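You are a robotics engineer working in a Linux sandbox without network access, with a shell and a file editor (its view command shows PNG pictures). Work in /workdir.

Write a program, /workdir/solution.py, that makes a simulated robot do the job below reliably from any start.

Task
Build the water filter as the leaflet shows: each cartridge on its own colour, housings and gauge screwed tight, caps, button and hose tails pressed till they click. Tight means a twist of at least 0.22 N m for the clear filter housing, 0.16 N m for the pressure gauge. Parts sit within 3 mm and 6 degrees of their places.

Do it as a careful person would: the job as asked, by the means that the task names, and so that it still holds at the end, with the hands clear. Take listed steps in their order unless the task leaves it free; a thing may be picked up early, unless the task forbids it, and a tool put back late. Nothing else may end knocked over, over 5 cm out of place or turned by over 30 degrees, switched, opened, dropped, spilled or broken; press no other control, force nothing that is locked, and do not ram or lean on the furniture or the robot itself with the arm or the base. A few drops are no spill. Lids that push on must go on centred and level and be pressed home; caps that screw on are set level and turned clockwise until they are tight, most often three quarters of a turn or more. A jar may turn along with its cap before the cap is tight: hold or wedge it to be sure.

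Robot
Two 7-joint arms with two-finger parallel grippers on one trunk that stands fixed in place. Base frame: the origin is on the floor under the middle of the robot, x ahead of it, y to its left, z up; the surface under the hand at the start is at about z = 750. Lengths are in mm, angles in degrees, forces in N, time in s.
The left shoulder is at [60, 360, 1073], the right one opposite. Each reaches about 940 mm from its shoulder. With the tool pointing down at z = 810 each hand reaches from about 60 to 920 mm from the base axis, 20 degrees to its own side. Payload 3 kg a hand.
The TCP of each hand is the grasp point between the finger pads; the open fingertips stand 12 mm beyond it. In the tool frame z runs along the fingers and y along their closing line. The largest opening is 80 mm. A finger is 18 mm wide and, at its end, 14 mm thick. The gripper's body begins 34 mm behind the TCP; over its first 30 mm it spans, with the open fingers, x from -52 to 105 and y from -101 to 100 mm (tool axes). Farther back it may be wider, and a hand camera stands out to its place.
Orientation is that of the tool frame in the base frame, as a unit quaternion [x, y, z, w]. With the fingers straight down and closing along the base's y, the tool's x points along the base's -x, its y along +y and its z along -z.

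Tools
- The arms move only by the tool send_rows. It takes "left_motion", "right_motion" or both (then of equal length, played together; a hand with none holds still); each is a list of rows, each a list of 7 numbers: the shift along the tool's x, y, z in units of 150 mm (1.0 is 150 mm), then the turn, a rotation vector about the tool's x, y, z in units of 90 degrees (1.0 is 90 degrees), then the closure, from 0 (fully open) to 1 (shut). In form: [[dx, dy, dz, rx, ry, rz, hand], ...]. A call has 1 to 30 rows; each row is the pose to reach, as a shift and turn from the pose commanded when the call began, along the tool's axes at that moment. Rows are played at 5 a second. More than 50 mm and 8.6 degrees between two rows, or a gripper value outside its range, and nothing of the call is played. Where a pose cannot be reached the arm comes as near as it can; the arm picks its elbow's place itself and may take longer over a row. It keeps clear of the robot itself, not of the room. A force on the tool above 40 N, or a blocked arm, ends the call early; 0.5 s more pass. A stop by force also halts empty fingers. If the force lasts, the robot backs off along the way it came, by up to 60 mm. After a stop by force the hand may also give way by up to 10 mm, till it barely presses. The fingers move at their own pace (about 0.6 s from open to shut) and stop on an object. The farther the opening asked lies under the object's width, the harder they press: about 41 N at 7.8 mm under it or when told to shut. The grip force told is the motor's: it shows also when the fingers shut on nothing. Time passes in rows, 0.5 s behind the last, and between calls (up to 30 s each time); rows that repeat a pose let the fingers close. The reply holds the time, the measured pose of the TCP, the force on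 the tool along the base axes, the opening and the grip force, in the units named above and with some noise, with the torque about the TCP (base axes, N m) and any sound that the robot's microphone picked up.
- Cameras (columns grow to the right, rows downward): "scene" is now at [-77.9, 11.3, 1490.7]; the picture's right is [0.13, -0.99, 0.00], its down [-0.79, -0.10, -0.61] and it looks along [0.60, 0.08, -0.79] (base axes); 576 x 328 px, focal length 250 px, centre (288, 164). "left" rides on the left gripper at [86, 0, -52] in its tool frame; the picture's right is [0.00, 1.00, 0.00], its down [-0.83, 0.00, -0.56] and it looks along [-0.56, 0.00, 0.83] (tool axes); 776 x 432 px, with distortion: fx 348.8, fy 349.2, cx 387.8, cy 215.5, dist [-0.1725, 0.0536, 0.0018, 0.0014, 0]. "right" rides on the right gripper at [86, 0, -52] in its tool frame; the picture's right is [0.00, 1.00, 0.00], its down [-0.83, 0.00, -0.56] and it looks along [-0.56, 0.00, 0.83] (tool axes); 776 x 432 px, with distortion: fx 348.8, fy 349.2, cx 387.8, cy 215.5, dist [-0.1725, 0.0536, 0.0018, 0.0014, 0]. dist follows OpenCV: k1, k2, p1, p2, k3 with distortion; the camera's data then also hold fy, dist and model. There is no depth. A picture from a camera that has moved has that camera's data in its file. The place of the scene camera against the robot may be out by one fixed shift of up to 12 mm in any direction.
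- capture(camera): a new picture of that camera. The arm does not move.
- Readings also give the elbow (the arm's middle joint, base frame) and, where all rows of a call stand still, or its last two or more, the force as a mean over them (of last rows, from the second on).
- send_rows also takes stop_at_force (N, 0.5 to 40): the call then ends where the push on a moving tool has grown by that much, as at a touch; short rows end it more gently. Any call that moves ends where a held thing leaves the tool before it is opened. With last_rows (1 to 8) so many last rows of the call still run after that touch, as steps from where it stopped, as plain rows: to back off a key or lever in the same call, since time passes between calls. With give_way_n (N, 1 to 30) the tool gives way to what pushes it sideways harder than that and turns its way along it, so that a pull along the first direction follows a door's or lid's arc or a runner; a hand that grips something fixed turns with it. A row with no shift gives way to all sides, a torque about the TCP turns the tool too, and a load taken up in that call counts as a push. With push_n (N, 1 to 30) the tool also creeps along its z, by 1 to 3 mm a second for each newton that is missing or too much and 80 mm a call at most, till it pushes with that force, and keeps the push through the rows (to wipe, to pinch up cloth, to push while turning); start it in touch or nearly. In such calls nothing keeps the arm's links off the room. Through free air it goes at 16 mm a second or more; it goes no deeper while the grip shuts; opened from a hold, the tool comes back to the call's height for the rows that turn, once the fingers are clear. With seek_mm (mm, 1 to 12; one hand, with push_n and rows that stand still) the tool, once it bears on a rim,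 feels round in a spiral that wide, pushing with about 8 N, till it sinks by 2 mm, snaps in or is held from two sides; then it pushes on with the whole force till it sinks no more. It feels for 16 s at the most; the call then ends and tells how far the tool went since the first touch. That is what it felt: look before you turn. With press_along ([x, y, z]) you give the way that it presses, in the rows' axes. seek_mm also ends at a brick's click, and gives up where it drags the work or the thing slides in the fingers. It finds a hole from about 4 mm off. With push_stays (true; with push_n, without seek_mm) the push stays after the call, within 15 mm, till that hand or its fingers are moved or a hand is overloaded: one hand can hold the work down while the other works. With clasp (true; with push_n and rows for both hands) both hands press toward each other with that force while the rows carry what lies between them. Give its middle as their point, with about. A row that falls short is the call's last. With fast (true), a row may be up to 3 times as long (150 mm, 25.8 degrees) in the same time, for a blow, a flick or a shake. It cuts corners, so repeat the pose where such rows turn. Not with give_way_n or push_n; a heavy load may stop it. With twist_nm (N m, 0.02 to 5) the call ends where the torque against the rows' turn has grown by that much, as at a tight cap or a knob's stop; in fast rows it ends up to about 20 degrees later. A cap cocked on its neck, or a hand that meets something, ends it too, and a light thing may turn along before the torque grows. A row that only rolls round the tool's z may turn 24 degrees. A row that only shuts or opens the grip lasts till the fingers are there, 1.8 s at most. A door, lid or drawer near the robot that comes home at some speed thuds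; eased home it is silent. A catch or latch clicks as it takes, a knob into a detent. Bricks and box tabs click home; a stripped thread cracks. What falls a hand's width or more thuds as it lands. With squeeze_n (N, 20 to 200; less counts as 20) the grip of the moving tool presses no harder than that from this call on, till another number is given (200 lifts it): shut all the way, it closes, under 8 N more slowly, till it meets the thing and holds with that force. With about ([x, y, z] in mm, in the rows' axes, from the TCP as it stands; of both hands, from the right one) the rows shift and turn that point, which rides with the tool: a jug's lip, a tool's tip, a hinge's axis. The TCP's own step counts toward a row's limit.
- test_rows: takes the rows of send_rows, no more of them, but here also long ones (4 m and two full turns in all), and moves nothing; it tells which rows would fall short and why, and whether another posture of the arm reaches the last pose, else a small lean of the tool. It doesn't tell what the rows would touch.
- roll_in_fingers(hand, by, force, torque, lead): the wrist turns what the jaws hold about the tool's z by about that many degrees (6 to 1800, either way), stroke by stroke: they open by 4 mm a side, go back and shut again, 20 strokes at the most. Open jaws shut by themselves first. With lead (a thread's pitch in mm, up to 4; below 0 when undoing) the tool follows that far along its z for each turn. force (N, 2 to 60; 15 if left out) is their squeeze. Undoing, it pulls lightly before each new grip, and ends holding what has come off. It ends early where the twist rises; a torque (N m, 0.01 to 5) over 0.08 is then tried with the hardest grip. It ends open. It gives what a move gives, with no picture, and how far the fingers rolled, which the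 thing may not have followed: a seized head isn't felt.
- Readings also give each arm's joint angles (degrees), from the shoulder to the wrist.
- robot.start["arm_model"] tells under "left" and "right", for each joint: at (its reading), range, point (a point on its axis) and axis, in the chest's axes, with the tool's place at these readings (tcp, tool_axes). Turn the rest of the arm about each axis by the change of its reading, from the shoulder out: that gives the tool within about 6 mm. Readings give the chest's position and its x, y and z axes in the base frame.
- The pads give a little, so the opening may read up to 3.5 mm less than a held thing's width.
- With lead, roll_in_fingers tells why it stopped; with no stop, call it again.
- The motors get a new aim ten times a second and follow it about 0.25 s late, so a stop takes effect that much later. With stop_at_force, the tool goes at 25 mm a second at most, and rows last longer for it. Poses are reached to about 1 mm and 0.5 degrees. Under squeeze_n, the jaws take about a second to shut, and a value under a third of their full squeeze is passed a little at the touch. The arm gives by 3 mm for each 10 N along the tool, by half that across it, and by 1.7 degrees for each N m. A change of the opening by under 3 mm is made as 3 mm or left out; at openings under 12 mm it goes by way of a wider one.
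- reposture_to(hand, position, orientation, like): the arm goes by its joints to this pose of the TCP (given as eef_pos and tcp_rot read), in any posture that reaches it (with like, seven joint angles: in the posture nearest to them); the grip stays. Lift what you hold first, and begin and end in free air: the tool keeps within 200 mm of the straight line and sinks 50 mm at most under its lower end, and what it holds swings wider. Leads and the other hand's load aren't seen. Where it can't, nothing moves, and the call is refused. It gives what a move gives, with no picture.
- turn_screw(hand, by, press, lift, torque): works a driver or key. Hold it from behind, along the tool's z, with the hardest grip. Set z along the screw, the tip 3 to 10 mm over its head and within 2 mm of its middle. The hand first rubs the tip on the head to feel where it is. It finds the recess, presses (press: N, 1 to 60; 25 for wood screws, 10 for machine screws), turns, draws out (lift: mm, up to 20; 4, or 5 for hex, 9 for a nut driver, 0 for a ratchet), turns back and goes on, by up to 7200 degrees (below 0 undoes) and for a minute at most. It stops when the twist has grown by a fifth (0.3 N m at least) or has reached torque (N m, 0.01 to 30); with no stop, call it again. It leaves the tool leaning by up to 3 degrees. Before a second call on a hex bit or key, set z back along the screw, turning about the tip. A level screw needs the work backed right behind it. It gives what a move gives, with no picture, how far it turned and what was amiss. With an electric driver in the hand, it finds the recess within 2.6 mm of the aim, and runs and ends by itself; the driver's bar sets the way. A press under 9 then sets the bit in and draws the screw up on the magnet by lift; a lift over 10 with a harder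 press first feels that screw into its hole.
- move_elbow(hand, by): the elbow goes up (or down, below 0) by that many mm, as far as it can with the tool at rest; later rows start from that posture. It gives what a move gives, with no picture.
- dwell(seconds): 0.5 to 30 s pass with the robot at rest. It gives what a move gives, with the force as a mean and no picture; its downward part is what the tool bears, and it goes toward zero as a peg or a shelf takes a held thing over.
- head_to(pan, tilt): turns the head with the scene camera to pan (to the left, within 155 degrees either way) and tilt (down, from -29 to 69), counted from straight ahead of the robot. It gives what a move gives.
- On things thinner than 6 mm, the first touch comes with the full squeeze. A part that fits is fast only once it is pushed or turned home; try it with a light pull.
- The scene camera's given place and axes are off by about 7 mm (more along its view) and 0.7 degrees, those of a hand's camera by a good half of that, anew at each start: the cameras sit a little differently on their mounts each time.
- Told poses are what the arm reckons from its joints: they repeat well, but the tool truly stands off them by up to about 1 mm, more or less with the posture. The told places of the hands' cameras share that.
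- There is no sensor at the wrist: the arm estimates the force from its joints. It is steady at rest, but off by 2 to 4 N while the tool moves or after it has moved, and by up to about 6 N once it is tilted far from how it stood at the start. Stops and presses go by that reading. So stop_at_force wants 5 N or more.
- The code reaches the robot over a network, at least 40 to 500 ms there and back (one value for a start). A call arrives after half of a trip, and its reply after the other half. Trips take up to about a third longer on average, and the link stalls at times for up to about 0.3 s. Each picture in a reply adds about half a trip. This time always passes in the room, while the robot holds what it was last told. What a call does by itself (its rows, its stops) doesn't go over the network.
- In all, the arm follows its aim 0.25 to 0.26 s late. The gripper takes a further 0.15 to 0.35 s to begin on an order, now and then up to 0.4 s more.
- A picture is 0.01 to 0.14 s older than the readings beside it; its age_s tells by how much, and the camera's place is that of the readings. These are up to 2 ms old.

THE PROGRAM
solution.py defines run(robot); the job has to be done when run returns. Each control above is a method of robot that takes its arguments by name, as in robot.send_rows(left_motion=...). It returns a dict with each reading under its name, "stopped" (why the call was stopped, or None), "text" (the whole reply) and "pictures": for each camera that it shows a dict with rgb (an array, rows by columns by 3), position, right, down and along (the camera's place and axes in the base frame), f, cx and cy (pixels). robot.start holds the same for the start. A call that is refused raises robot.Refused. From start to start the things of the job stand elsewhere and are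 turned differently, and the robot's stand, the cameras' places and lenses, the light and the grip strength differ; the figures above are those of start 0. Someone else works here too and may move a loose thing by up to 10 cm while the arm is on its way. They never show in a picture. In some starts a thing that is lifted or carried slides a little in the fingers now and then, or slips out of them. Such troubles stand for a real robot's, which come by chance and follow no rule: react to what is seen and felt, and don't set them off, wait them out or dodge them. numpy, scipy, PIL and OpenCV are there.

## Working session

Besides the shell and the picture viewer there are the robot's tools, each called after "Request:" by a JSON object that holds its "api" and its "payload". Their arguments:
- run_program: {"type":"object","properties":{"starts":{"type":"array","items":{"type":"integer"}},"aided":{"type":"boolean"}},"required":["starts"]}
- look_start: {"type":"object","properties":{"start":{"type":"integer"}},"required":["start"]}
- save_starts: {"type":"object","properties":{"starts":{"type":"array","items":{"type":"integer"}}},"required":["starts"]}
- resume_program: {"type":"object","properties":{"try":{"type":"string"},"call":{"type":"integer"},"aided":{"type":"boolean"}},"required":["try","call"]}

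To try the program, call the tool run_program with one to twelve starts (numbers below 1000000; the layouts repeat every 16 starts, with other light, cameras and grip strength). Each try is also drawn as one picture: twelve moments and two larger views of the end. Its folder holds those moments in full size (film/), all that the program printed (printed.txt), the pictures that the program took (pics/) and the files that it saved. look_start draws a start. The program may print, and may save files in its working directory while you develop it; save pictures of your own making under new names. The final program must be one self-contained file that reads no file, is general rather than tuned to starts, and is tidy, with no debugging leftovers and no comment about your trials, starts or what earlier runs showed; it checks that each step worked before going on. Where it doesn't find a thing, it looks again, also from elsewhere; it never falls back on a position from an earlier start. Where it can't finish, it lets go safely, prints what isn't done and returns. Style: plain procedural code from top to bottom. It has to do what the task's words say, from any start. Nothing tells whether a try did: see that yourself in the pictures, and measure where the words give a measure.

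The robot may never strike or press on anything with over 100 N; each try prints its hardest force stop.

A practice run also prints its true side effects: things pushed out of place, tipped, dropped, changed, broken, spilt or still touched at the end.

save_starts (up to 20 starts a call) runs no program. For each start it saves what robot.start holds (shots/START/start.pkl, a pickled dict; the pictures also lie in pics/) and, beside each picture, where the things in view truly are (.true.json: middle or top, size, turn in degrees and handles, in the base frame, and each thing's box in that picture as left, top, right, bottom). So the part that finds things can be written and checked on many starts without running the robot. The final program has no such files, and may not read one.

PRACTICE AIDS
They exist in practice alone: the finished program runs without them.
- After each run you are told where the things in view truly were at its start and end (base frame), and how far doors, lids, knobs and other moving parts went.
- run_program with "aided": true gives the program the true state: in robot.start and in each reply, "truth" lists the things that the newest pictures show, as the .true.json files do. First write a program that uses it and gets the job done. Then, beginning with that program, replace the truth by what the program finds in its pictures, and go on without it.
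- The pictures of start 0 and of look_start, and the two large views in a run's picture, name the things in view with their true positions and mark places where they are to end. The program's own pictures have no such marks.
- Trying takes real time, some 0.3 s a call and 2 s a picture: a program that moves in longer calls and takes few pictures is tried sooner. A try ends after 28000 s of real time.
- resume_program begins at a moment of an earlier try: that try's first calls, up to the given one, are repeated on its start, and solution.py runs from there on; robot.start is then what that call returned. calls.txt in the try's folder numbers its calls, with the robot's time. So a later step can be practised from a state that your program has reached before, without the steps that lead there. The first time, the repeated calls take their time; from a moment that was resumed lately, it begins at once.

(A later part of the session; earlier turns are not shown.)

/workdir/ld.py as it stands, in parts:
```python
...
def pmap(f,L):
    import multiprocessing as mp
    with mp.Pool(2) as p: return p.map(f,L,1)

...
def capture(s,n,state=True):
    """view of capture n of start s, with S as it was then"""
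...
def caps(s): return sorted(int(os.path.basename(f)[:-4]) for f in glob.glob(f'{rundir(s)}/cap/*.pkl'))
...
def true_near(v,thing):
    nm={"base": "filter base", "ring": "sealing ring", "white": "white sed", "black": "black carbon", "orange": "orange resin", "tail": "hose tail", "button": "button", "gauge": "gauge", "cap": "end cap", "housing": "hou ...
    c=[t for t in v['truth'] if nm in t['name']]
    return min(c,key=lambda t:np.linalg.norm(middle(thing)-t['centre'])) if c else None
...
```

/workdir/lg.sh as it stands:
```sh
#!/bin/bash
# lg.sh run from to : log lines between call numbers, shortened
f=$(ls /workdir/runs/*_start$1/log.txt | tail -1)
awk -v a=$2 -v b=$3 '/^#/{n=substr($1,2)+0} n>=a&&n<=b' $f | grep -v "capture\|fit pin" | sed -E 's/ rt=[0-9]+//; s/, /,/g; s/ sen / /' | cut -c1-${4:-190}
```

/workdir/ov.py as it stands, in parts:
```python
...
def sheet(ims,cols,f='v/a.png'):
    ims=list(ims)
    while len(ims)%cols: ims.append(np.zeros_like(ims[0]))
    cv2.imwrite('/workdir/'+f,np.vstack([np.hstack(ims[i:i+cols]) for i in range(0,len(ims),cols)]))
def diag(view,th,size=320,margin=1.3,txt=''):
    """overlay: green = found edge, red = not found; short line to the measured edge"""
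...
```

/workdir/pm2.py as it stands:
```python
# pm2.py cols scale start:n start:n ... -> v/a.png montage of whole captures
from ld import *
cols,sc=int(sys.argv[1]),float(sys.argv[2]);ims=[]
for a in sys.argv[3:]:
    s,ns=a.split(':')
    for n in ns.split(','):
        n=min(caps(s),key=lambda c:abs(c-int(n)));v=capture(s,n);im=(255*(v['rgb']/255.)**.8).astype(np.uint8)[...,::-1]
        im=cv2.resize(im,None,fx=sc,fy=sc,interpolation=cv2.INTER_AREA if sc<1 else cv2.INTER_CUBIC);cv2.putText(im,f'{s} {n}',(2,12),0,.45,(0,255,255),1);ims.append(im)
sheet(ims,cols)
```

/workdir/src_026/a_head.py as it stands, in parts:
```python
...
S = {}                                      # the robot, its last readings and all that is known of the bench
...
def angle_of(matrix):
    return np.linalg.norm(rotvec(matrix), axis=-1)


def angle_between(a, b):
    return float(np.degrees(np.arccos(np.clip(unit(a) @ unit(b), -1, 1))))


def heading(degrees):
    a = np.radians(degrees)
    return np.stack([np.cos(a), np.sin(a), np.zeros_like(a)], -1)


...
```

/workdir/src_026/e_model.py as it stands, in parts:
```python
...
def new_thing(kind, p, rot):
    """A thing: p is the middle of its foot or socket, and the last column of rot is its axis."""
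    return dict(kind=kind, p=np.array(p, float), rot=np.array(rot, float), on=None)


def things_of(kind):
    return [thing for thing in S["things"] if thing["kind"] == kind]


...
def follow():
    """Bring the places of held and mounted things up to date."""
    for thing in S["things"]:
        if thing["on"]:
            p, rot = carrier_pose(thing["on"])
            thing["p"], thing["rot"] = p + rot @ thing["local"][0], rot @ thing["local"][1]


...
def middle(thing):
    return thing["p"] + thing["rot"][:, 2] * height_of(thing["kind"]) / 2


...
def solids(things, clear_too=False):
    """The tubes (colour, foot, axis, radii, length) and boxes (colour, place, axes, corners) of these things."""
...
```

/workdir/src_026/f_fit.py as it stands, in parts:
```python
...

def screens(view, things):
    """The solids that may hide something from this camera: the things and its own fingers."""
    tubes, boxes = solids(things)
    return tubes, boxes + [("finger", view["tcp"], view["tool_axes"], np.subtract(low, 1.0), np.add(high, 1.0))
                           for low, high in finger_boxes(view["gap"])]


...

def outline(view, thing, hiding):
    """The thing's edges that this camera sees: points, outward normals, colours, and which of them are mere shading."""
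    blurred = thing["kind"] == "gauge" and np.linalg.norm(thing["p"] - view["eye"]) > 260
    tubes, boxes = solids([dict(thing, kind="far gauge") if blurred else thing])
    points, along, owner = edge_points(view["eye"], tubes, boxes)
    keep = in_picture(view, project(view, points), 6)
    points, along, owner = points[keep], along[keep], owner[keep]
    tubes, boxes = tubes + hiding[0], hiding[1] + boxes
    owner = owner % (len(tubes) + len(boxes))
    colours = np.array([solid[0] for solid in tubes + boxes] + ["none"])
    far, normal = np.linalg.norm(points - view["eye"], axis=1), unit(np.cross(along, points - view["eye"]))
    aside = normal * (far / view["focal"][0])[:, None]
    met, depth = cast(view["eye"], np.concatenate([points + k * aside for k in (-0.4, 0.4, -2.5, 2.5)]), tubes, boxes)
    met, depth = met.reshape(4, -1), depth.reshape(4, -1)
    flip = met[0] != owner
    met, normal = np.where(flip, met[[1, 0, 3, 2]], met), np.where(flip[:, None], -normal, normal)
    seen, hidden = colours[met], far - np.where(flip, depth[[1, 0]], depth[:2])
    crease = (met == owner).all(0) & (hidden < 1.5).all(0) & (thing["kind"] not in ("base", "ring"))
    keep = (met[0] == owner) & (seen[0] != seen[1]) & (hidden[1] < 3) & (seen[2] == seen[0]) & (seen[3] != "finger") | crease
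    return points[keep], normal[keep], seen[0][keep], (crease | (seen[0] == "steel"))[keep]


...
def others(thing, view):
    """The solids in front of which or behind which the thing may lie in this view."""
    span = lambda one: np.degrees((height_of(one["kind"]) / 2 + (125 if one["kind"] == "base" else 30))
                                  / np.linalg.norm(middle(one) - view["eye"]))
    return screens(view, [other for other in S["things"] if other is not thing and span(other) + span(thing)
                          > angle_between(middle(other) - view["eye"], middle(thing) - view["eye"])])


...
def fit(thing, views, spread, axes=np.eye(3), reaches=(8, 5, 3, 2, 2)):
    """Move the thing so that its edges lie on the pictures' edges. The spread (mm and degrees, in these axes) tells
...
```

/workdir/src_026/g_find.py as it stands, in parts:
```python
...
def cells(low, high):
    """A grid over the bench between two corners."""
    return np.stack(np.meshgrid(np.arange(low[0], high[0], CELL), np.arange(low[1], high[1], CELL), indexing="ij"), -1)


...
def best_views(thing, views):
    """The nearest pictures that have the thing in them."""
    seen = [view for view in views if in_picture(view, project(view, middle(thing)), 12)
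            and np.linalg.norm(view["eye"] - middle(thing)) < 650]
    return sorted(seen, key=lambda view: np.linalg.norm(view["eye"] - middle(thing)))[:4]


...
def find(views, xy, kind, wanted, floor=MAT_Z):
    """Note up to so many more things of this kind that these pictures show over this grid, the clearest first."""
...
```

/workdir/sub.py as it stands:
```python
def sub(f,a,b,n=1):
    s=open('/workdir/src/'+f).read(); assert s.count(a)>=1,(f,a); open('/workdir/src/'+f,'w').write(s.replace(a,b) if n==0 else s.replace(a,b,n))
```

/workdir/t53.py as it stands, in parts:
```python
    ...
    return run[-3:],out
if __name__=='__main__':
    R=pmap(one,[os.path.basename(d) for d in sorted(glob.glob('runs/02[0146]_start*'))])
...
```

```bash
cd /workdir; ./lg.sh 205 604 640 130 | sed -E 's/ q3=[-0-9]+//'
```

```text
#604 t=1345.5 squee=200 R1 [543.5 -126.2 951.9] F[-0.5 -0.8 0.7] T-0.03 o37.0 q7=-76 
#605 t=1349.7 push_=6 twist=0.45 R18 [544.0 -126.2 950.8] F[-6.8 -0.5 4.7] T0.07 o37.0 q7=57 
#606 t=1351.3 squee=200 R1 [543.6 -126.3 950.7] F[-1.9 -0.8 -0.5] T0.06 o49.0 q7=57 
stroke housing went 135.19 total 675.39 level 41.05 41.05 snug False twist 0.01 0.1
#607 t=1353.3  R7 [545.0 -127.4 952.1] F[-1.9 -0.4 -0.2] T-0.15 o49.0 q7=-76 
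#608 t=1354.3  R2 [543.7 -126.6 951.3] F[-1.9 0.9 0.6] T-0.1 o49.0 q7=-77 
#609 t=1355.9 squee=200 R1 [543.8 -126.5 951.3] F[-1.8 0.9 0.6] T-0.12 o37.0 q7=-77 
#610 t=1360.5 push_=6 twist=0.45 R18 [543.5 -126.1 950.0] F[-1.8 1.7 5.3] T-0.23 o37.0 q7=57 
#611 t=1362.1 squee=200 R1 [543.5 -126.1 950.0] F[-1.0 0.3 1.4] T-0.2 o49.0 q7=57 
stroke housing went 135.3 total 810.69 level 39.93 39.75 snug False twist -0.03 -0.11
#612 t=1364.1  R7 [544.4 -126.6 951.7] F[-1.0 2.0 0.7] T-0.02 o49.0 q7=-77 
#613 t=1365.0  R2 [544.2 -126.6 949.6] F[-0.4 1.5 0.7] T-0.09 o49.0 q7=-76 
#614 t=1366.7 squee=200 R1 [543.8 -126.7 949.3] F[-1.1 0.0 1.2] T-0.01 o37.0 q7=-76 
#615 t=1371.3 push_=6 twist=0.45 R18 [543.3 -126.0 948.4] F[-6.0 1.9 5.5] T-0.13 o37.0 q7=57 
#616 t=1372.7 squee=200 R1 [543.2 -126.1 948.3] F[-2.3 0.3 0.9] T-0.15 o49.0 q7=57 
stroke housing went 135.07 total 945.76 level 39.02 39.02 snug False twist 0.02 -0.12
#617 t=1374.8  R7 [544.1 -127.0 950.4] F[-1.6 -0.9 0.1] T0.0 o49.0 q7=-78 
#618 t=1375.8  R2 [543.9 -126.8 948.1] F[-1.3 -0.5 0.1] T-0.06 o49.0 q7=-77 
#619 t=1377.4 squee=200 R1 [543.8 -126.7 948.2] F[-2.2 -0.2 -0.4] T-0.23 o37.0 q7=-76 
#620 t=1382.0 push_=6 twist=0.45 R18 [543.3 -126.4 947.4] F[-1.6 -0.4 1.4] T0.07 o37.0 q7=14 STOP row 13 (right hand): the t
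#621 t=1383.2 squee=200 R1 [543.4 -126.4 947.4] F[-1.1 -0.4 1.5] T0.1 o49.0 q7=14 
stroke housing went 91.3 total 1037.06 level 38.26 38.22 snug False twist -0.03 0.3
#622 t=1384.8  R5 [543.6 -125.8 951.6] F[-0.3 -0.8 -0.8] T-0.24 o49.0 q7=-77 
#623 t=1385.7  R2 [544.6 -127.2 947.3] F[-0.7 -1.3 0.6] T0.14 o49.0 q7=-77 
#624 t=1387.5 squee=200 R1 [544.1 -127.3 947.3] F[-0.5 -1.2 0.2] T0.13 o36.7 q7=-77 
#625 t=1388.3  R1 [544.1 -127.3 947.3] F[-2.3 -2.1 4.9] T-0.03 o36.7 q7=-75 
#626 t=1389.0  R1 [544.1 -127.3 947.3] F[-3.4 -1.7 6.8] T0.01 o36.7 q7=-73 
#627 t=1389.8  R1 [544.1 -127.4 947.3] F[-3.8 -1.8 7.1] T0.03 o36.7 q7=-71 
#628 t=1390.6  R1 [544.1 -127.4 947.3] F[-4.9 -1.7 9.2] T0.01 o36.7 q7=-69 
#629 t=1391.4  R1 [544.1 -127.4 947.2] F[-5.5 -4.5 10.5] T-0.03 o36.7 q7=-67 
#630 t=1392.2  R1 [544.2 -127.3 947.2] F[-7.7 -5.2 12.7] T-0.03 o36.7 q7=-65 
#631 t=1392.9  R1 [544.4 -127.3 947.3] F[-7.4 -5.5 14.1] T-0.05 o36.7 q7=-63 
#632 t=1393.7  R1 [544.2 -127.3 947.2] F[-6.0 -4.7 15.8] T-0.12 o36.7 q7=-61 
#633 t=1394.5  R1 [544.1 -127.3 947.1] F[-6.0 -4.8 16.6] T-0.01 o36.7 q7=-59 
#634 t=1395.2  R1 [544.4 -127.2 947.2] F[-7.5 -5.4 17.1] T0.14 o36.7 q7=-57 
#635 t=1396.0  R1 [544.1 -127.3 947.1] F[-6.5 -5.7 19.6] T0.0 o36.7 q7=-55 
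#636 t=1396.8  R1 [544.5 -127.0 947.2] F[-9.7 -6.6 21.8] T0.01 o36.7 q7=-53 
#637 t=1397.6  R1 [544.0 -127.1 947.1] F[-8.7 -6.8 23.5] T0.14 o36.7 q7=-51 
#638 t=1398.3  R1 [544.1 -127.1 947.1] F[-8.7 -7.8 22.9] T0.05 o36.7 q7=-49 
#639 t=1399.1  R1 [544.4 -126.9 947.1] F[-10.3 -7.7 25.6] T-0.12 o36.7 q7=-47 
#640 t=1399.9  R1 [544.2 -126.9 947.0] F[-8.8 -8.2 27.4] T0.04 o36.7 q7=-45 
```

```bash
cd /workdir; cat > t55.py <<'E'
import glob,re,collections,numpy as np
D=collections.defaultdict(list)
for f in sorted(glob.glob('runs/02[0146]_start*/log.txt')):
    L=open(f).read().split('\n');k=f.split('start')[1][:3];step=None;n=0
    for i,l in enumerate(L):
        m=re.match(r'PLAN #\d+ t=\S+ (\w+)>(\w+)',l)
        if m: step=m[1]+('>'+m[2] if m[1]=='housing' else '')
        m=re.match(r'#(\d+) ',l)
        if m: n=m[1]
        m=re.match(r'  fit base  (\S+)/(\S+) .*ERR\[(\S+) (\S+) ',l)
        if m and 'capture' in L[i-1] and not any(x.startswith('STOCK') for x in L[i:i+14] if 1) : D[step].append((float(m[1]),np.hypot(float(m[3]),float(m[4])),f'{k}:{n}'))
for s,v in D.items():
    v.sort();print(s,len(v),' '.join(f'{a}({c})' for a,b,c in v[:6]),'med',v[len(v)//2][0],'maxerr',[(round(b,1),c) for a,b,c in sorted(v,key=lambda x:-x[1])[:2]])
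E
python3 t55.py; ./lg.sh 213 556 566 260 | sed -E 's/F\[[^]]*\] T\S+//';  ./lg.sh 215 70 82 300 | sed -E 's/F\[[^]]*\] T\S+//'
```

```text
button 84 0.4(202:47) 0.4(188:70) 0.41(219:47) 0.43(203:81) 0.43(212:115) 0.45(204:73) med 0.55 maxerr [(np.float64(2.0), '187:47'), (np.float64(2.0), '187:45')]
tail 165 0.33(188:99) 0.35(219:141) 0.37(207:184) 0.39(219:139) 0.39(207:182) 0.41(160:100) med 0.6 maxerr [(np.float64(2.6), '189:177'), (np.float64(2.5), '189:179')]
gauge 124 0.43(202:135) 0.43(186:133) 0.44(178:131) 0.44(196:198) 0.45(188:179) 0.47(194:135) med 0.61 maxerr [(np.float64(1.9), '190:272'), (np.float64(1.9), '190:274')]
ring 400 0.36(193:259) 0.39(209:269) 0.4(177:301) 0.45(177:299) 0.46(169:320) 0.47(209:267) med 0.69 maxerr [(np.float64(2.2), '193:267'), (np.float64(2.0), '168:283')]
white 111 0.53(212:410) 0.56(212:416) 0.58(196:343) 0.59(196:337) 0.59(212:408) 0.6(196:335) med 0.79 maxerr [(np.float64(2.0), '212:410'), (np.float64(2.0), '212:416')]
black 111 0.55(196:385) 0.56(196:387) 0.57(212:457) 0.6(196:393) 0.61(212:451) 0.65(212:449) med 0.78 maxerr [(np.float64(2.2), '196:385'), (np.float64(2.1), '196:387')]
orange 111 0.56(201:493) 0.6(219:335) 0.6(202:316) 0.64(219:329) 0.64(203:411) 0.64(193:326) med 0.73 maxerr [(np.float64(1.8), '212:465'), (np.float64(1.5), '212:473')]
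cap 222 0.52(219:392) 0.52(219:373) 0.52(219:371) 0.53(219:390) 0.56(192:495) 0.56(160:429) med 0.69 maxerr [(np.float64(2.3), '168:363'), (np.float64(2.2), '168:346')]
housing>white 111 0.33(215:531) 0.35(213:476) 0.36(200:482) 0.37(167:449) 0.37(212:609) 0.37(181:460) med 0.58 maxerr [(np.float64(2.1), '200:482'), (np.float64(2.0), '222:512')]
housing>black 111 0.29(188:548) 0.31(188:497) 0.35(209:549) 0.35(193:545) 0.37(177:525) 0.38(189:575) med 0.48 maxerr [(np.float64(6.9), '177:525'), (np.float64(5.5), '193:545')]
housing>orange 111 0.26(205:657) 0.26(205:671) 0.28(206:587) 0.28(168:576) 0.31(206:638) 0.31(197:626) med 0.54 maxerr [(np.float64(3.0), '189:648'), (np.float64(2.6), '189:595')]
None 5 0.77(212:69) 0.78(212:104) 0.81(207:70) 0.84(222:69) 0.86(203:70) med 0.81 maxerr [(np.float64(1.5), '212:104'), (np.float64(1.4), '212:69')]
#556 t=1202.1 squee=200 R1 [501.2 55.4 944.1]  o49.0 q3=27 q7=-53 
stroke housing went 0.69 total 1120.54 level 35.29 35.29 snug True twist 0.68 0.58
#557 t=1203.7  R5 [501.4 55.5 1002.4]  o49.0 q3=28 q7=-54 
  fit base  0.39/9 moved [-0.0,-0.1,0.1] 0.0d ERR[-0.8 -0.2 0.1] tilt 0/0
  fit housing  0.47/20 moved [-0.2,-0.3,-1.2] 0.4d 20 19 -5 ERR[-1.4 -1.1 -1.3] tilt 0/0
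seated housing [-0.2,-0.3,-1.2] 0.36
PLAN #558 t=1203.7 housing>orange: right side housing [321.0,340.0,784.0] tilt 91 cost 15 mount
#559 t=1209.7  R17 [323.6 345.4 841.8]  o67.9 q3=24 q7=-20 
#560 t=1211.8  R8 [323.0 345.1 1040.7]  o67.9 q3=27 q7=-23 
#561 t=1212.5  R1 [323.0 345.1 1040.6]  o67.9 q3=27 q7=-23 
#562 t=1213.3  R1 [323.4 345.2 1022.0]  o67.9 q3=27 q7=-23 
#563 rep t=1216.4  R0 [479.4 -300.3 1022.2]  o67.9 q3=-1 q7=8 
#564 t=1222.1  R25 [323.6 344.1 840.9]  o67.9 q3=24 q7=-21 
TROUBLE #564 the right hand does not get to [320. 344. 844.]
#565 t=1224.8 stop_=7 R11 [323.2 344.2 891.6]  o67.9 q3=25 q7=-21 
#566 t=1229.0  R17 [357.6 340.0 1007.0]  o79.8 q3=32 q7=-94 
#70 t=219.6  L16 [381.2 -164.4 792.4]  o18.9 q3=47 q7=65 
#71 t=222.8 stop_=7 L11 [372.5 -179.5 775.5]  o18.9 q3=47 q7=66 
#72 t=224.5  L2 [372.5 -179.4 775.4]  o30.7 q3=47 q7=66 
#73 t=226.9 stop_=7 L7 [381.7 -163.3 793.5]  o30.7 q3=48 q7=66 
#74 t=228.4  L3 [393.8 -143.3 817.9]  o30.7 q3=49 q7=66 
PLAN #74 t=228.4 button>button: left other button [369.0,-185.0,767.0] tilt 90 cost 54 STAGE
#75 t=235.9  L30 [350.6 -219.1 948.3]  o33.8 q3=43 q7=-20 
#76 t=237.3  L9 [347.8 -222.2 948.2]  o33.8 q3=42 q7=-24  left hand out of reach,approached as far as the arm can: row 2 (row 2: the arm would meet the other arm; short by 4.0 mm and 6.0 degrees)
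#77 t=239.0  L4 [348.0 -222.3 1039.0]  o33.8 q3=43 q7=-29 
#78 t=240.1  L1 [347.6 -222.4 1040.2]  o33.8 q3=43 q7=-29 
#79 t=241.2  L1 [347.3 -221.6 1025.2]  o33.8 q3=43 q7=-28 
#80 rep t=244.8  L0 [479.9 300.6 1025.0]  o33.8 q3=1 q7=8 
#81 t=250.9  L28 [350.0 -192.3 947.9]  o33.8 q3=48 q7=-22  left hand out of reach,approached as far as the arm can: row 21 (row 21: the arm would meet the other arm; short by 9.0 mm and 2.0 degrees)
TROUBLE #81 the left hand does not get to [ 344. -228.  817.]
#82 t=254.4 stop_=7 L10 [336.0 -222.2 985.8]  o33.8 q3=68 q7=-21 
```

```bash
cd /workdir; ./lg.sh 177 520 534 150 | sed -E 's/ q3=.*q7=[-0-9]+//'; ./lg.sh 193 542 552 150 | sed -E 's/ q3=.*q7=[-0-9]+//'; python3 pm2.py 2 0.75 177:525,527 205:657 188:548
```

```text
#520 t=1122.2  L1 [300.5 519.9 1120.4] F[0.0 -1.7 -0.7] T0.01 o68.9 
#521 rep t=1127.7  L0 [299.8 520.2 1120.0] F[-0.5 -1.0 -1.2] T-0.13 o68.9 
#522 t=1130.9  R12 [688.8 -1.2 1084.3] F[1.0 -1.1 -0.3] T0.21 o36.7 
  fit base  0.60/34 moved [0.0,-0.1,0.1] 0.0d ERR[0.3 -0.7 0.8] tilt 2/2
  fit housing right 0.56/27 moved [0.0,-0.1,0.6] 0.2d 27 26 20 -5 ERR[0.2 -0.7 1.2] tilt 2/2
#524 t=1137.6 stop_=7 R28 [684.3 -1.2 965.2] F[0.9 -0.8 -1.0] T0.09 o36.7 
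  fit base  0.37/6 moved [-0.2,-6.1,-0.0] 0.0d ERR[0.1 -6.9 0.7] tilt 2/2
  fit housing right 0.34/2 moved [-0.0,-0.2,-0.8] 0.4d 2 2 -8 -15 ERR[0.6 -0.3 0.3] tilt 2/2
#526 t=1141.0 stop_=7 R14 [684.3 -8.5 955.0] F[0.8 -0.3 0.4] T0.07 o36.7 STOP row 11 (right hand): F changed by as much as was asked; cp 
#527 t=1142.5 stop_=7 R8 [683.4 -8.6 954.8] F[1.1 -0.6 -0.2] T0.07 o36.7 STOP row 5 (right hand): F changed by as much as was asked; cp n
  height housing 45.68 aside [-0.3,0.3,0.0] clicked False
#528 t=1147.5 push_=6 twist=0.45 R18 [680.4 -1.8 951.7] F[-4.2 3.5 4.9] T0.18 o36.7 
#529 t=1149.3 squee=200 R1 [679.9 -1.8 951.6] F[0.9 -1.1 -0.6] T0.12 o48.7 
stroke housing went 134.61 total 134.61 level 42.88 42.49 snug False twist 0.07 0.11
#530 t=1151.2  R7 [681.8 -4.9 952.8] F[1.2 -0.1 -0.2] T-0.08 o48.7 
#531 t=1152.2  R2 [684.4 -7.3 951.2] F[1.6 0.0 0.1] T0.13 o48.7 
#532 t=1153.8 squee=200 R1 [683.9 -7.2 952.4] F[0.4 -0.8 2.5] T0.26 o36.7 
#533 t=1158.0 push_=6 twist=0.45 R18 [680.8 -2.1 951.5] F[-2.9 7.4 4.5] T0.04 o36.7 
#534 t=1160.0 squee=200 R1 [680.3 -2.0 951.4] F[1.2 -1.1 -0.1] T0.02 o48.7 
stroke housing went 134.82 total 269.43 level 41.89 41.89 snug False twist 0.02 -0.22
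#542 t=1197.5  R1 [683.4 4.4 943.7] F[-0.9 -2.1 4.1] T0.69 o36.9 
#543 t=1198.7 squee=200 R1 [683.7 4.5 941.3] F[-0.8 -1.3 1.1] T0.04 o48.9 
stroke housing went 1.07 total 1121.38 level 35.08 35.0 snug True twist 0.65 0.62
#544 t=1200.4  R5 [685.1 4.7 1001.8] F[0.9 -2.0 0.5] T0.11 o48.9 
  fit base  0.35/6 moved [0.5,-4.7,0.0] 0.0d ERR[-0.9 -5.4 0.1] tilt 2/2
  fit housing  0.30/0 moved [2.1,1.3,0.7] 1.1d 0 -3 -10 ERR[1.1 -2.0 0.4] tilt 2/2
seated housing [2.1,1.3,0.7] 1.09
PLAN #545 t=1200.4 housing>orange: right side housing [470.0,345.0,784.0] tilt 85 cost 19 mount
#546 t=1208.0  R25 [446.4 323.1 846.2] F[0.0 -0.2 0.7] T0.05 o68.1 
  fit housing  0.17/-5 moved [1.5,-0.3,1.6] 2.0d ERR[0.1 0.5 0.6] tilt 86/85
TROUBLE #547 the housing is not where it was
#548 t=1211.1 stop_=7 R11 [445.7 323.4 896.3] F[0.0 -0.8 0.0] T0.01 o68.1 
#549 t=1218.0  R30 [332.3 -326.2 1083.3] F[-1.1 -0.8 1.7] T0.03 o68.1 
#550 t=1220.8  R11 [299.8 -519.7 1121.4] F[0.3 -1.1 0.3] T0.05 o68.1 
#551 t=1225.4  L17 [460.4 381.6 1005.9] F[-0.6 -0.8 0.0] T-0.24 o79.8 
```

View /workdir/v/a.png

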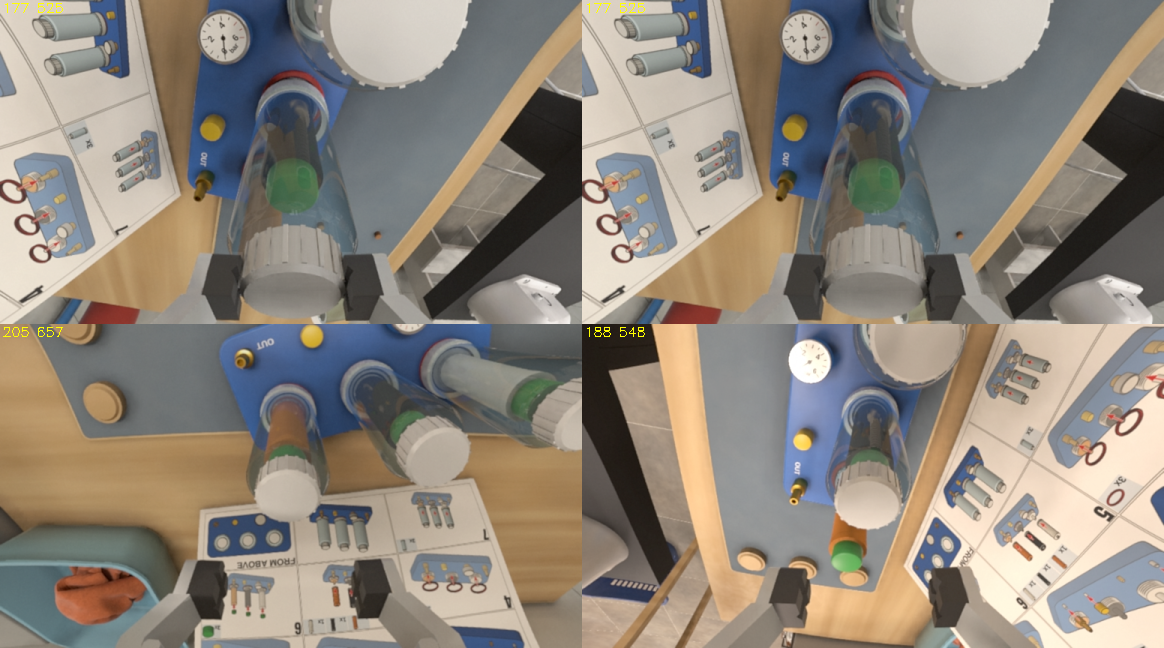

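```bash
cd /workdir; cat > t56.py <<'E'
from ld import *
ims=[]
for s,n in (('177',525),('205',657),('188',548),('206',587),('193',545),('205',654)):
    v=capture(s,n);S['base']=things_of('base')[0];b=S['base'];follow()
    fit(b,[v],(1,1,.3,.2,.2,.5),reaches=(4,3,2));follow()
    ims.append(diag(v,b,400,txt=f"{s} {b['score']:.2f}/{b['evidence']:.0f}"))
sheet(ims,3)
E
python3 t56.py
```

```text
(no output)
```

View /workdir/v/a.png

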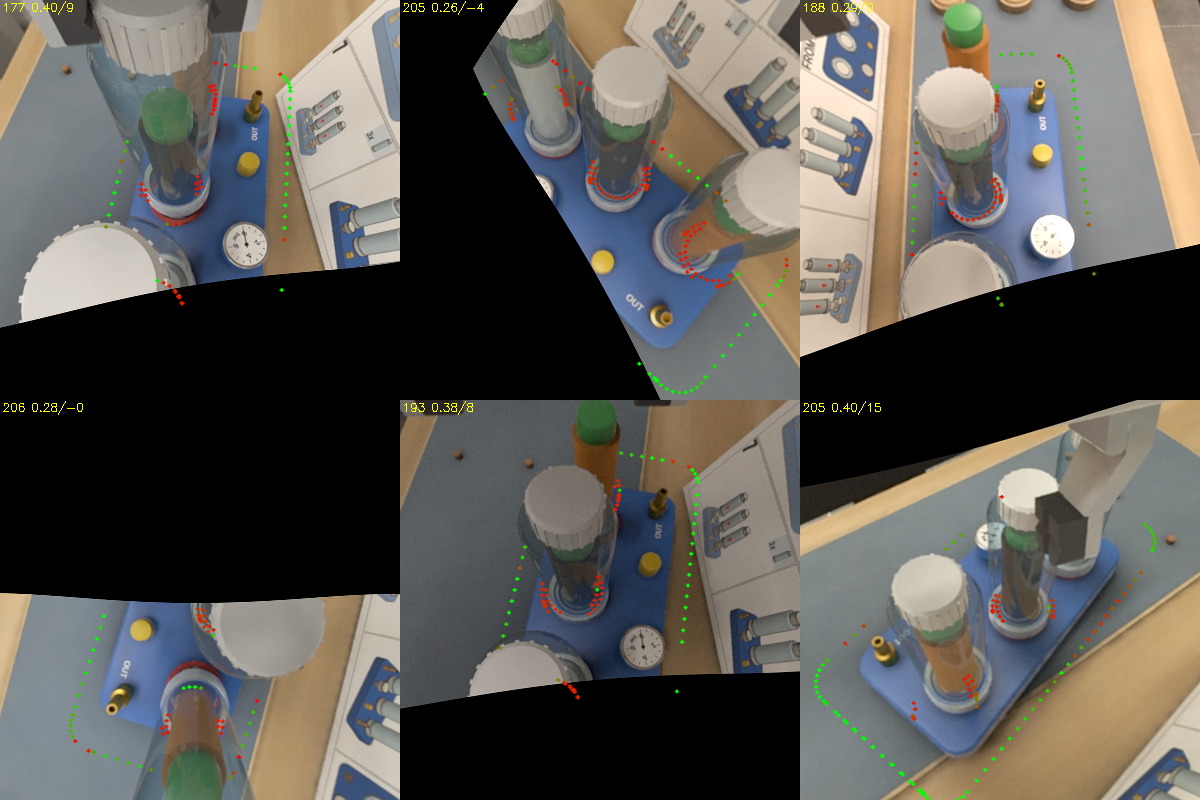

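```bash
cd /workdir; cp -r src src_026b 2>/dev/null; cat > t57.py <<'E'
from ld import *
import re,collections
RID=[()];CLR=[False]
def riders(thing):
    return [new_thing(part["kind"], thing["p"] + thing["rot"] @ part["local"][0], thing["rot"] @ part["local"][1]) for part in S["things"] if part["on"] == thing["kind"] and part["kind"] in RID[0]]
src=open('src/f_fit.py').read()
src=src.replace('solids([dict(thing, kind="far gauge") if blurred else thing])','solids([dict(thing, kind="far gauge") if blurred else thing]+riders(thing))')
src=src.replace('def screens(view, things):','def screens(view, things, clear_too=False):').replace('tubes, boxes = solids(things)\n','tubes, boxes = solids(things, clear_too)\n')
src=src.replace('if other is not thing and span','if other is not thing and not (other["on"]==thing["kind"] and other["kind"] in RID[0]) and span').replace('middle(thing) - view["eye"])])','middle(thing) - view["eye"])], CLR[0] and thing["kind"]=="base")')
exec(src)
def cases():
    C=[]
    for f in sorted(glob.glob('runs/02[146]_start*/log.txt')):
        L=open(f).read().split('\n');k=f.split('/')[1];step=None;n=0
        for i,l in enumerate(L):
            m=re.match(r'PLAN #\d+ t=\S+ (\w+)>(\w+)',l)
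            if m: step=m[1]
            m=re.match(r'#(\d+) ',l)
            if m: n=int(m[1])
            if l.startswith('  fit base') and 'capture' in L[i-1] and not any(x.startswith('STOCK') for x in L[i:i+14]) and step: C.append((k,n,step))
    return [c for i,c in enumerate(C) if c[2]=='housing' or i%4==0]
VAR={'A':((),False),'B':((),True),'C':(('button',),True),'D':(('button','tail','gauge'),True)}
def one(c):
    k,n,step=c;v=capture(k,n);b=S['base']=things_of('base')[0];t=true_near(v,b)
    if not t: return None
    p0,r0=b['p'],b['rot'];out={};rng=np.random.default_rng(n);sh=5*heading(rng.uniform(0,360))
    for name,(RID[0],CLR[0]) in VAR.items():
        o=[]
        for d in (0*sh,sh):
            b.update(p=p0+d,rot=r0);follow();fit(b,[v],(3,3,.3,.2,.2,1.5),reaches=(12,8,5,3,2))
            o+=[b['score'],np.linalg.norm((b['p']+b['rot'][:,2]*33-t['centre'])[:2])]
        out[name]=o
    return c,out
if __name__=='__main__':
    R=[r for r in pmap(one,cases()) if r];pickle.dump(R,open('v/t57.pkl','wb'))
    for grp in (('button','tail','gauge'),('ring','white','black','orange','cap'),('housing',)):
        print(grp)
        for name in VAR:
            a=np.array([o[name] for c,o in R if c[2] in grp])
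            print(' ',name,len(a),'score',np.percentile(a[:,0],[0,5,50]),'err',np.percentile(a[:,1],[50,90,99,100]),'| shifted',np.percentile(a[:,2],[0,5]),np.percentile(a[:,3],[50,90,99,100]),(a[:,3]>3).sum())
E
time python3 t57.py
```

```text
('button', 'tail', 'gauge')
  A 82 score [0.35 0.42 0.58] err [0.76 1.42 2.09 2.6 ] | shifted [0.35 0.43] [0.77 1.39 2.08 2.55] 0
  B 82 score [0.35 0.42 0.58] err [0.76 1.42 2.09 2.6 ] | shifted [0.35 0.43] [0.77 1.39 2.08 2.55] 0
  C 82 score [0.34 0.41 0.57] err [0.79 1.44 2.1  2.64] | shifted [0.34 0.41] [0.81 1.41 2.09 2.61] 0
  D 82 score [0.34 0.41 0.56] err [0.82 1.4  2.1  2.64] | shifted [0.34 0.41] [0.82 1.38 2.09 2.61] 0
('ring', 'white', 'black', 'orange', 'cap')
  A 201 score [0.39 0.56 0.71] err [0.61 1.23 1.74 1.99] | shifted [0.38 0.55] [0.61 1.21 1.74 2.04] 0
  B 201 score [0.39 0.56 0.71] err [0.61 1.23 1.74 1.99] | shifted [0.38 0.55] [0.61 1.21 1.74 2.04] 0
  C 201 score [0.36 0.53 0.7 ] err [0.59 1.22 1.75 1.99] | shifted [0.36 0.53] [0.6  1.2  1.79 2.04] 0
  D 201 score [0.31 0.48 0.61] err [0.63 1.22 1.79 2.04] | shifted [0.31 0.47] [0.64 1.25 1.83 2.15] 0
('housing',)
  A 277 score [0.26 0.36 0.53] err [0.87 1.89 3.46 6.88] | shifted [0.28 0.35] [0.9  1.83 2.42 6.98] 1
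  B 277 score [0.46 0.53 0.67] err [0.86 1.85 2.47 3.11] | shifted [0.36 0.49] [0.93 1.98 4.14 4.89] 4
  C 277 score [0.48 0.55 0.69] err [0.85 1.88 2.43 2.85] | shifted [0.36 0.52] [0.85 1.9  2.46 2.83] 0
  D 277 score [0.39 0.47 0.61] err [0.86 1.88 2.58 2.74] | shifted [0.38 0.45] [0.84 1.89 2.58 2.66] 0
real	9m22.257s
user	14m22.377s
sys	2m47.246s
```

```bash
cd /workdir; grep -l "base is not" runs/0[12]*_start*/log.txt; cat > e7.py <<'E'
from sub import sub
sub('f_fit.py','''def screens(view, things):
    """The solids that may hide something from this camera: the things and its own fingers."""
    tubes, boxes = solids(things)
''','''def screens(view, things, clear_too=False):
    """The solids that may hide something from this camera: the things and its own fingers."""
    tubes, boxes = solids(things, clear_too)
''')
sub('f_fit.py','''def outline(view, thing, hiding):''','''def marks(thing):
    """The mounted button is fitted along with the base, as the housings hide much of the base's own outline."""
    return [part for part in things_of("button") if part["on"] == thing["kind"]]


def outline(view, thing, hiding):''')
sub('f_fit.py','''    tubes, boxes = solids([dict(thing, kind="far gauge") if blurred else thing])
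''','''    riders = [new_thing(part["kind"], thing["p"] + thing["rot"] @ part["local"][0], thing["rot"]) for part in marks(thing)]
    tubes, boxes = solids([dict(thing, kind="far gauge") if blurred else thing] + riders)
''')
sub('f_fit.py','''    return screens(view, [other for other in S["things"] if other is not thing and span(other) + span(thing)
                          > angle_between(middle(other) - view["eye"], middle(thing) - view["eye"])])
''','''    near = [other for other in S["things"] if not any(other is own for own in [thing] + marks(thing))
            and span(other) + span(thing) > angle_between(middle(other) - view["eye"], middle(thing) - view["eye"])]
    return screens(view, near, thing["kind"] == "base")
''')
E
python3 e7.py; cat > t58.py <<'E'
from ld import *
def one(a):
    s,n=a;ns=[c for c in caps(s) if c>n][:3]
    V=[capture(s,c) for c in ns];b=things_of('base')[0];S['base']=b;follow();p=b['p'].copy()
    n0=len([t for t in S['things'] if t['on']=='base'])
    fit(b,best_views(b,V),(3,3,2,1,1,2));s0=b['score']
    S['things']=[t for t in S['things'] if t['on']!='base' and t is not b]
    r=find(V,cells(p[:2]-210,p[:2]+210),'base',1)
    print(s,ns,n0,f'refit {s0:.2f}',[(round(t['score'],2),round(t['evidence']),(t['p']-p).round(),round(angle_of(t['rot']@b['rot'].T))) for t in sorted(S['tried'],key=lambda t:-t['evidence'])[:2]],len(r),flush=True)
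if __name__=='__main__': pmap(one,[('205',648),('222',433),('212',526),('193',548),('213',565),('219',341)])
E
python3 t58.py
```

```text
runs/018_start130/log.txt
runs/018_start139/log.txt
runs/020_start168/log.txt
222 [435, 437, 439] 13 refit 0.59 [(0.11, -106, array([-65.,  79.,   0.]), 73), (0.1, -117, array([-65.,  90.,  -1.]), 81)] 0
205 [650, 652, 654] 15 refit 0.68 [(0.26, -38, array([1., 0., 0.]), 1), (0.25, -39, array([1., 0., 0.]), 1)] 0
212 [529, 531, 533] 13 refit 0.64 [(0.44, 55, array([-0., -1.,  2.]), 2), (0.44, 54, array([-0., -1.,  2.]), 2)] 1
193 [552, 554, 556] 15 refit 0.65 [] 0
213 [567, 569, 572] 15 refit 0.65 [(0.06, -158, array([-20.,  70.,  -4.]), 168), (0.05, -160, array([-20.,  70.,  -5.]), 170)] 0
219 [343, 345, 347] 10 refit 0.69 [(0.46, 116, array([-1., -1.,  2.]), 1), (0.45, 115, array([-1., -1.,  2.]), 1)] 1
```

```bash
cd /workdir; n=$(grep "base is not" runs/020_start168/log.txt | head -1 | sed -E 's/TROUBLE #([0-9]+).*/\1/'); grep -c "base is not" runs/020_start168/log.txt; ./lg.sh 168 $((n-4)) $((n+10)) 200 | sed -E 's/ q3=.*q7=[-0-9]+//' | cut -c1-160 | head -24; ls runs/026_start205 runs/020_start168
```

```text
1
#572 rep t=1246.5  R0 [299.9 -520.5 1119.6] F[-0.2 -1.4 -0.8] T0.28 o69.1 
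#573 t=1249.8  L12 [525.1 -52.0 1084.5] F[0.0 0.4 0.0] T0.14 o36.7 
  fit base  0.39/8 moved [-0.4,1.8,-0.0] 0.0d ERR[-0.2 1.1 0.1] tilt 0/0
  fit housing left 0.37/10 moved [0.2,0.2,1.0] 0.5d 10 9 -6 -9 ERR[-0.1 1.4 1.6] tilt 0/0
#575 t=1256.5 stop_=7 L28 [525.1 -50.1 964.6] F[0.7 1.2 -0.5] T0.1 o36.7 
  fit base  0.28/-0 moved [-0.0,-0.1,-0.0] 0.1d ERR[-0.2 0.9 0.0] tilt 0/0
TROUBLE #576 the base is not where it was
  fit housing left 0.39/6 moved [0.6,0.3,-1.5] 0.4d 6 6 5 -6 ERR[-1.0 1.0 -0.8] tilt 1/1
#578 t=1264.4  L28 [579.1 505.3 928.0] F[0.7 0.1 0.6] T-0.06 o36.7 
#579 t=1267.3 stop_=7 L12 [579.1 505.6 902.9] F[0.9 0.2 0.1] T0.03 o36.7 
#580 t=1268.7  L2 [579.3 505.5 902.9] F[0.8 0.2 0.9] T0.03 o49.0 
#581 t=1270.7 stop_=7 L7 [579.0 505.4 928.8] F[1.5 -0.8 -1.5] T0.01 o49.0 
#582 t=1271.8  L3 [578.5 505.1 963.2] F[0.0 -0.4 -1.2] T-0.07 o49.0 
#583 t=1277.9  L23 [563.5 -49.5 1006.9] F[0.0 0.3 0.4] T-0.03 o79.9 
#585 t=1281.9  L16 [534.8 -13.8 1005.8] F[-0.9 -1.8 -1.7] T-0.01 o79.9 
runs/020_start168:
calls.txt
cap
film
film.png
log.txt
maps.pkl
pics
printed.txt
solution.py
start.pkl

runs/026_start205:
calls.txt
cap
film
film.png
log.txt
maps.pkl
pics
printed.txt
solution.py
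start.pkl
```

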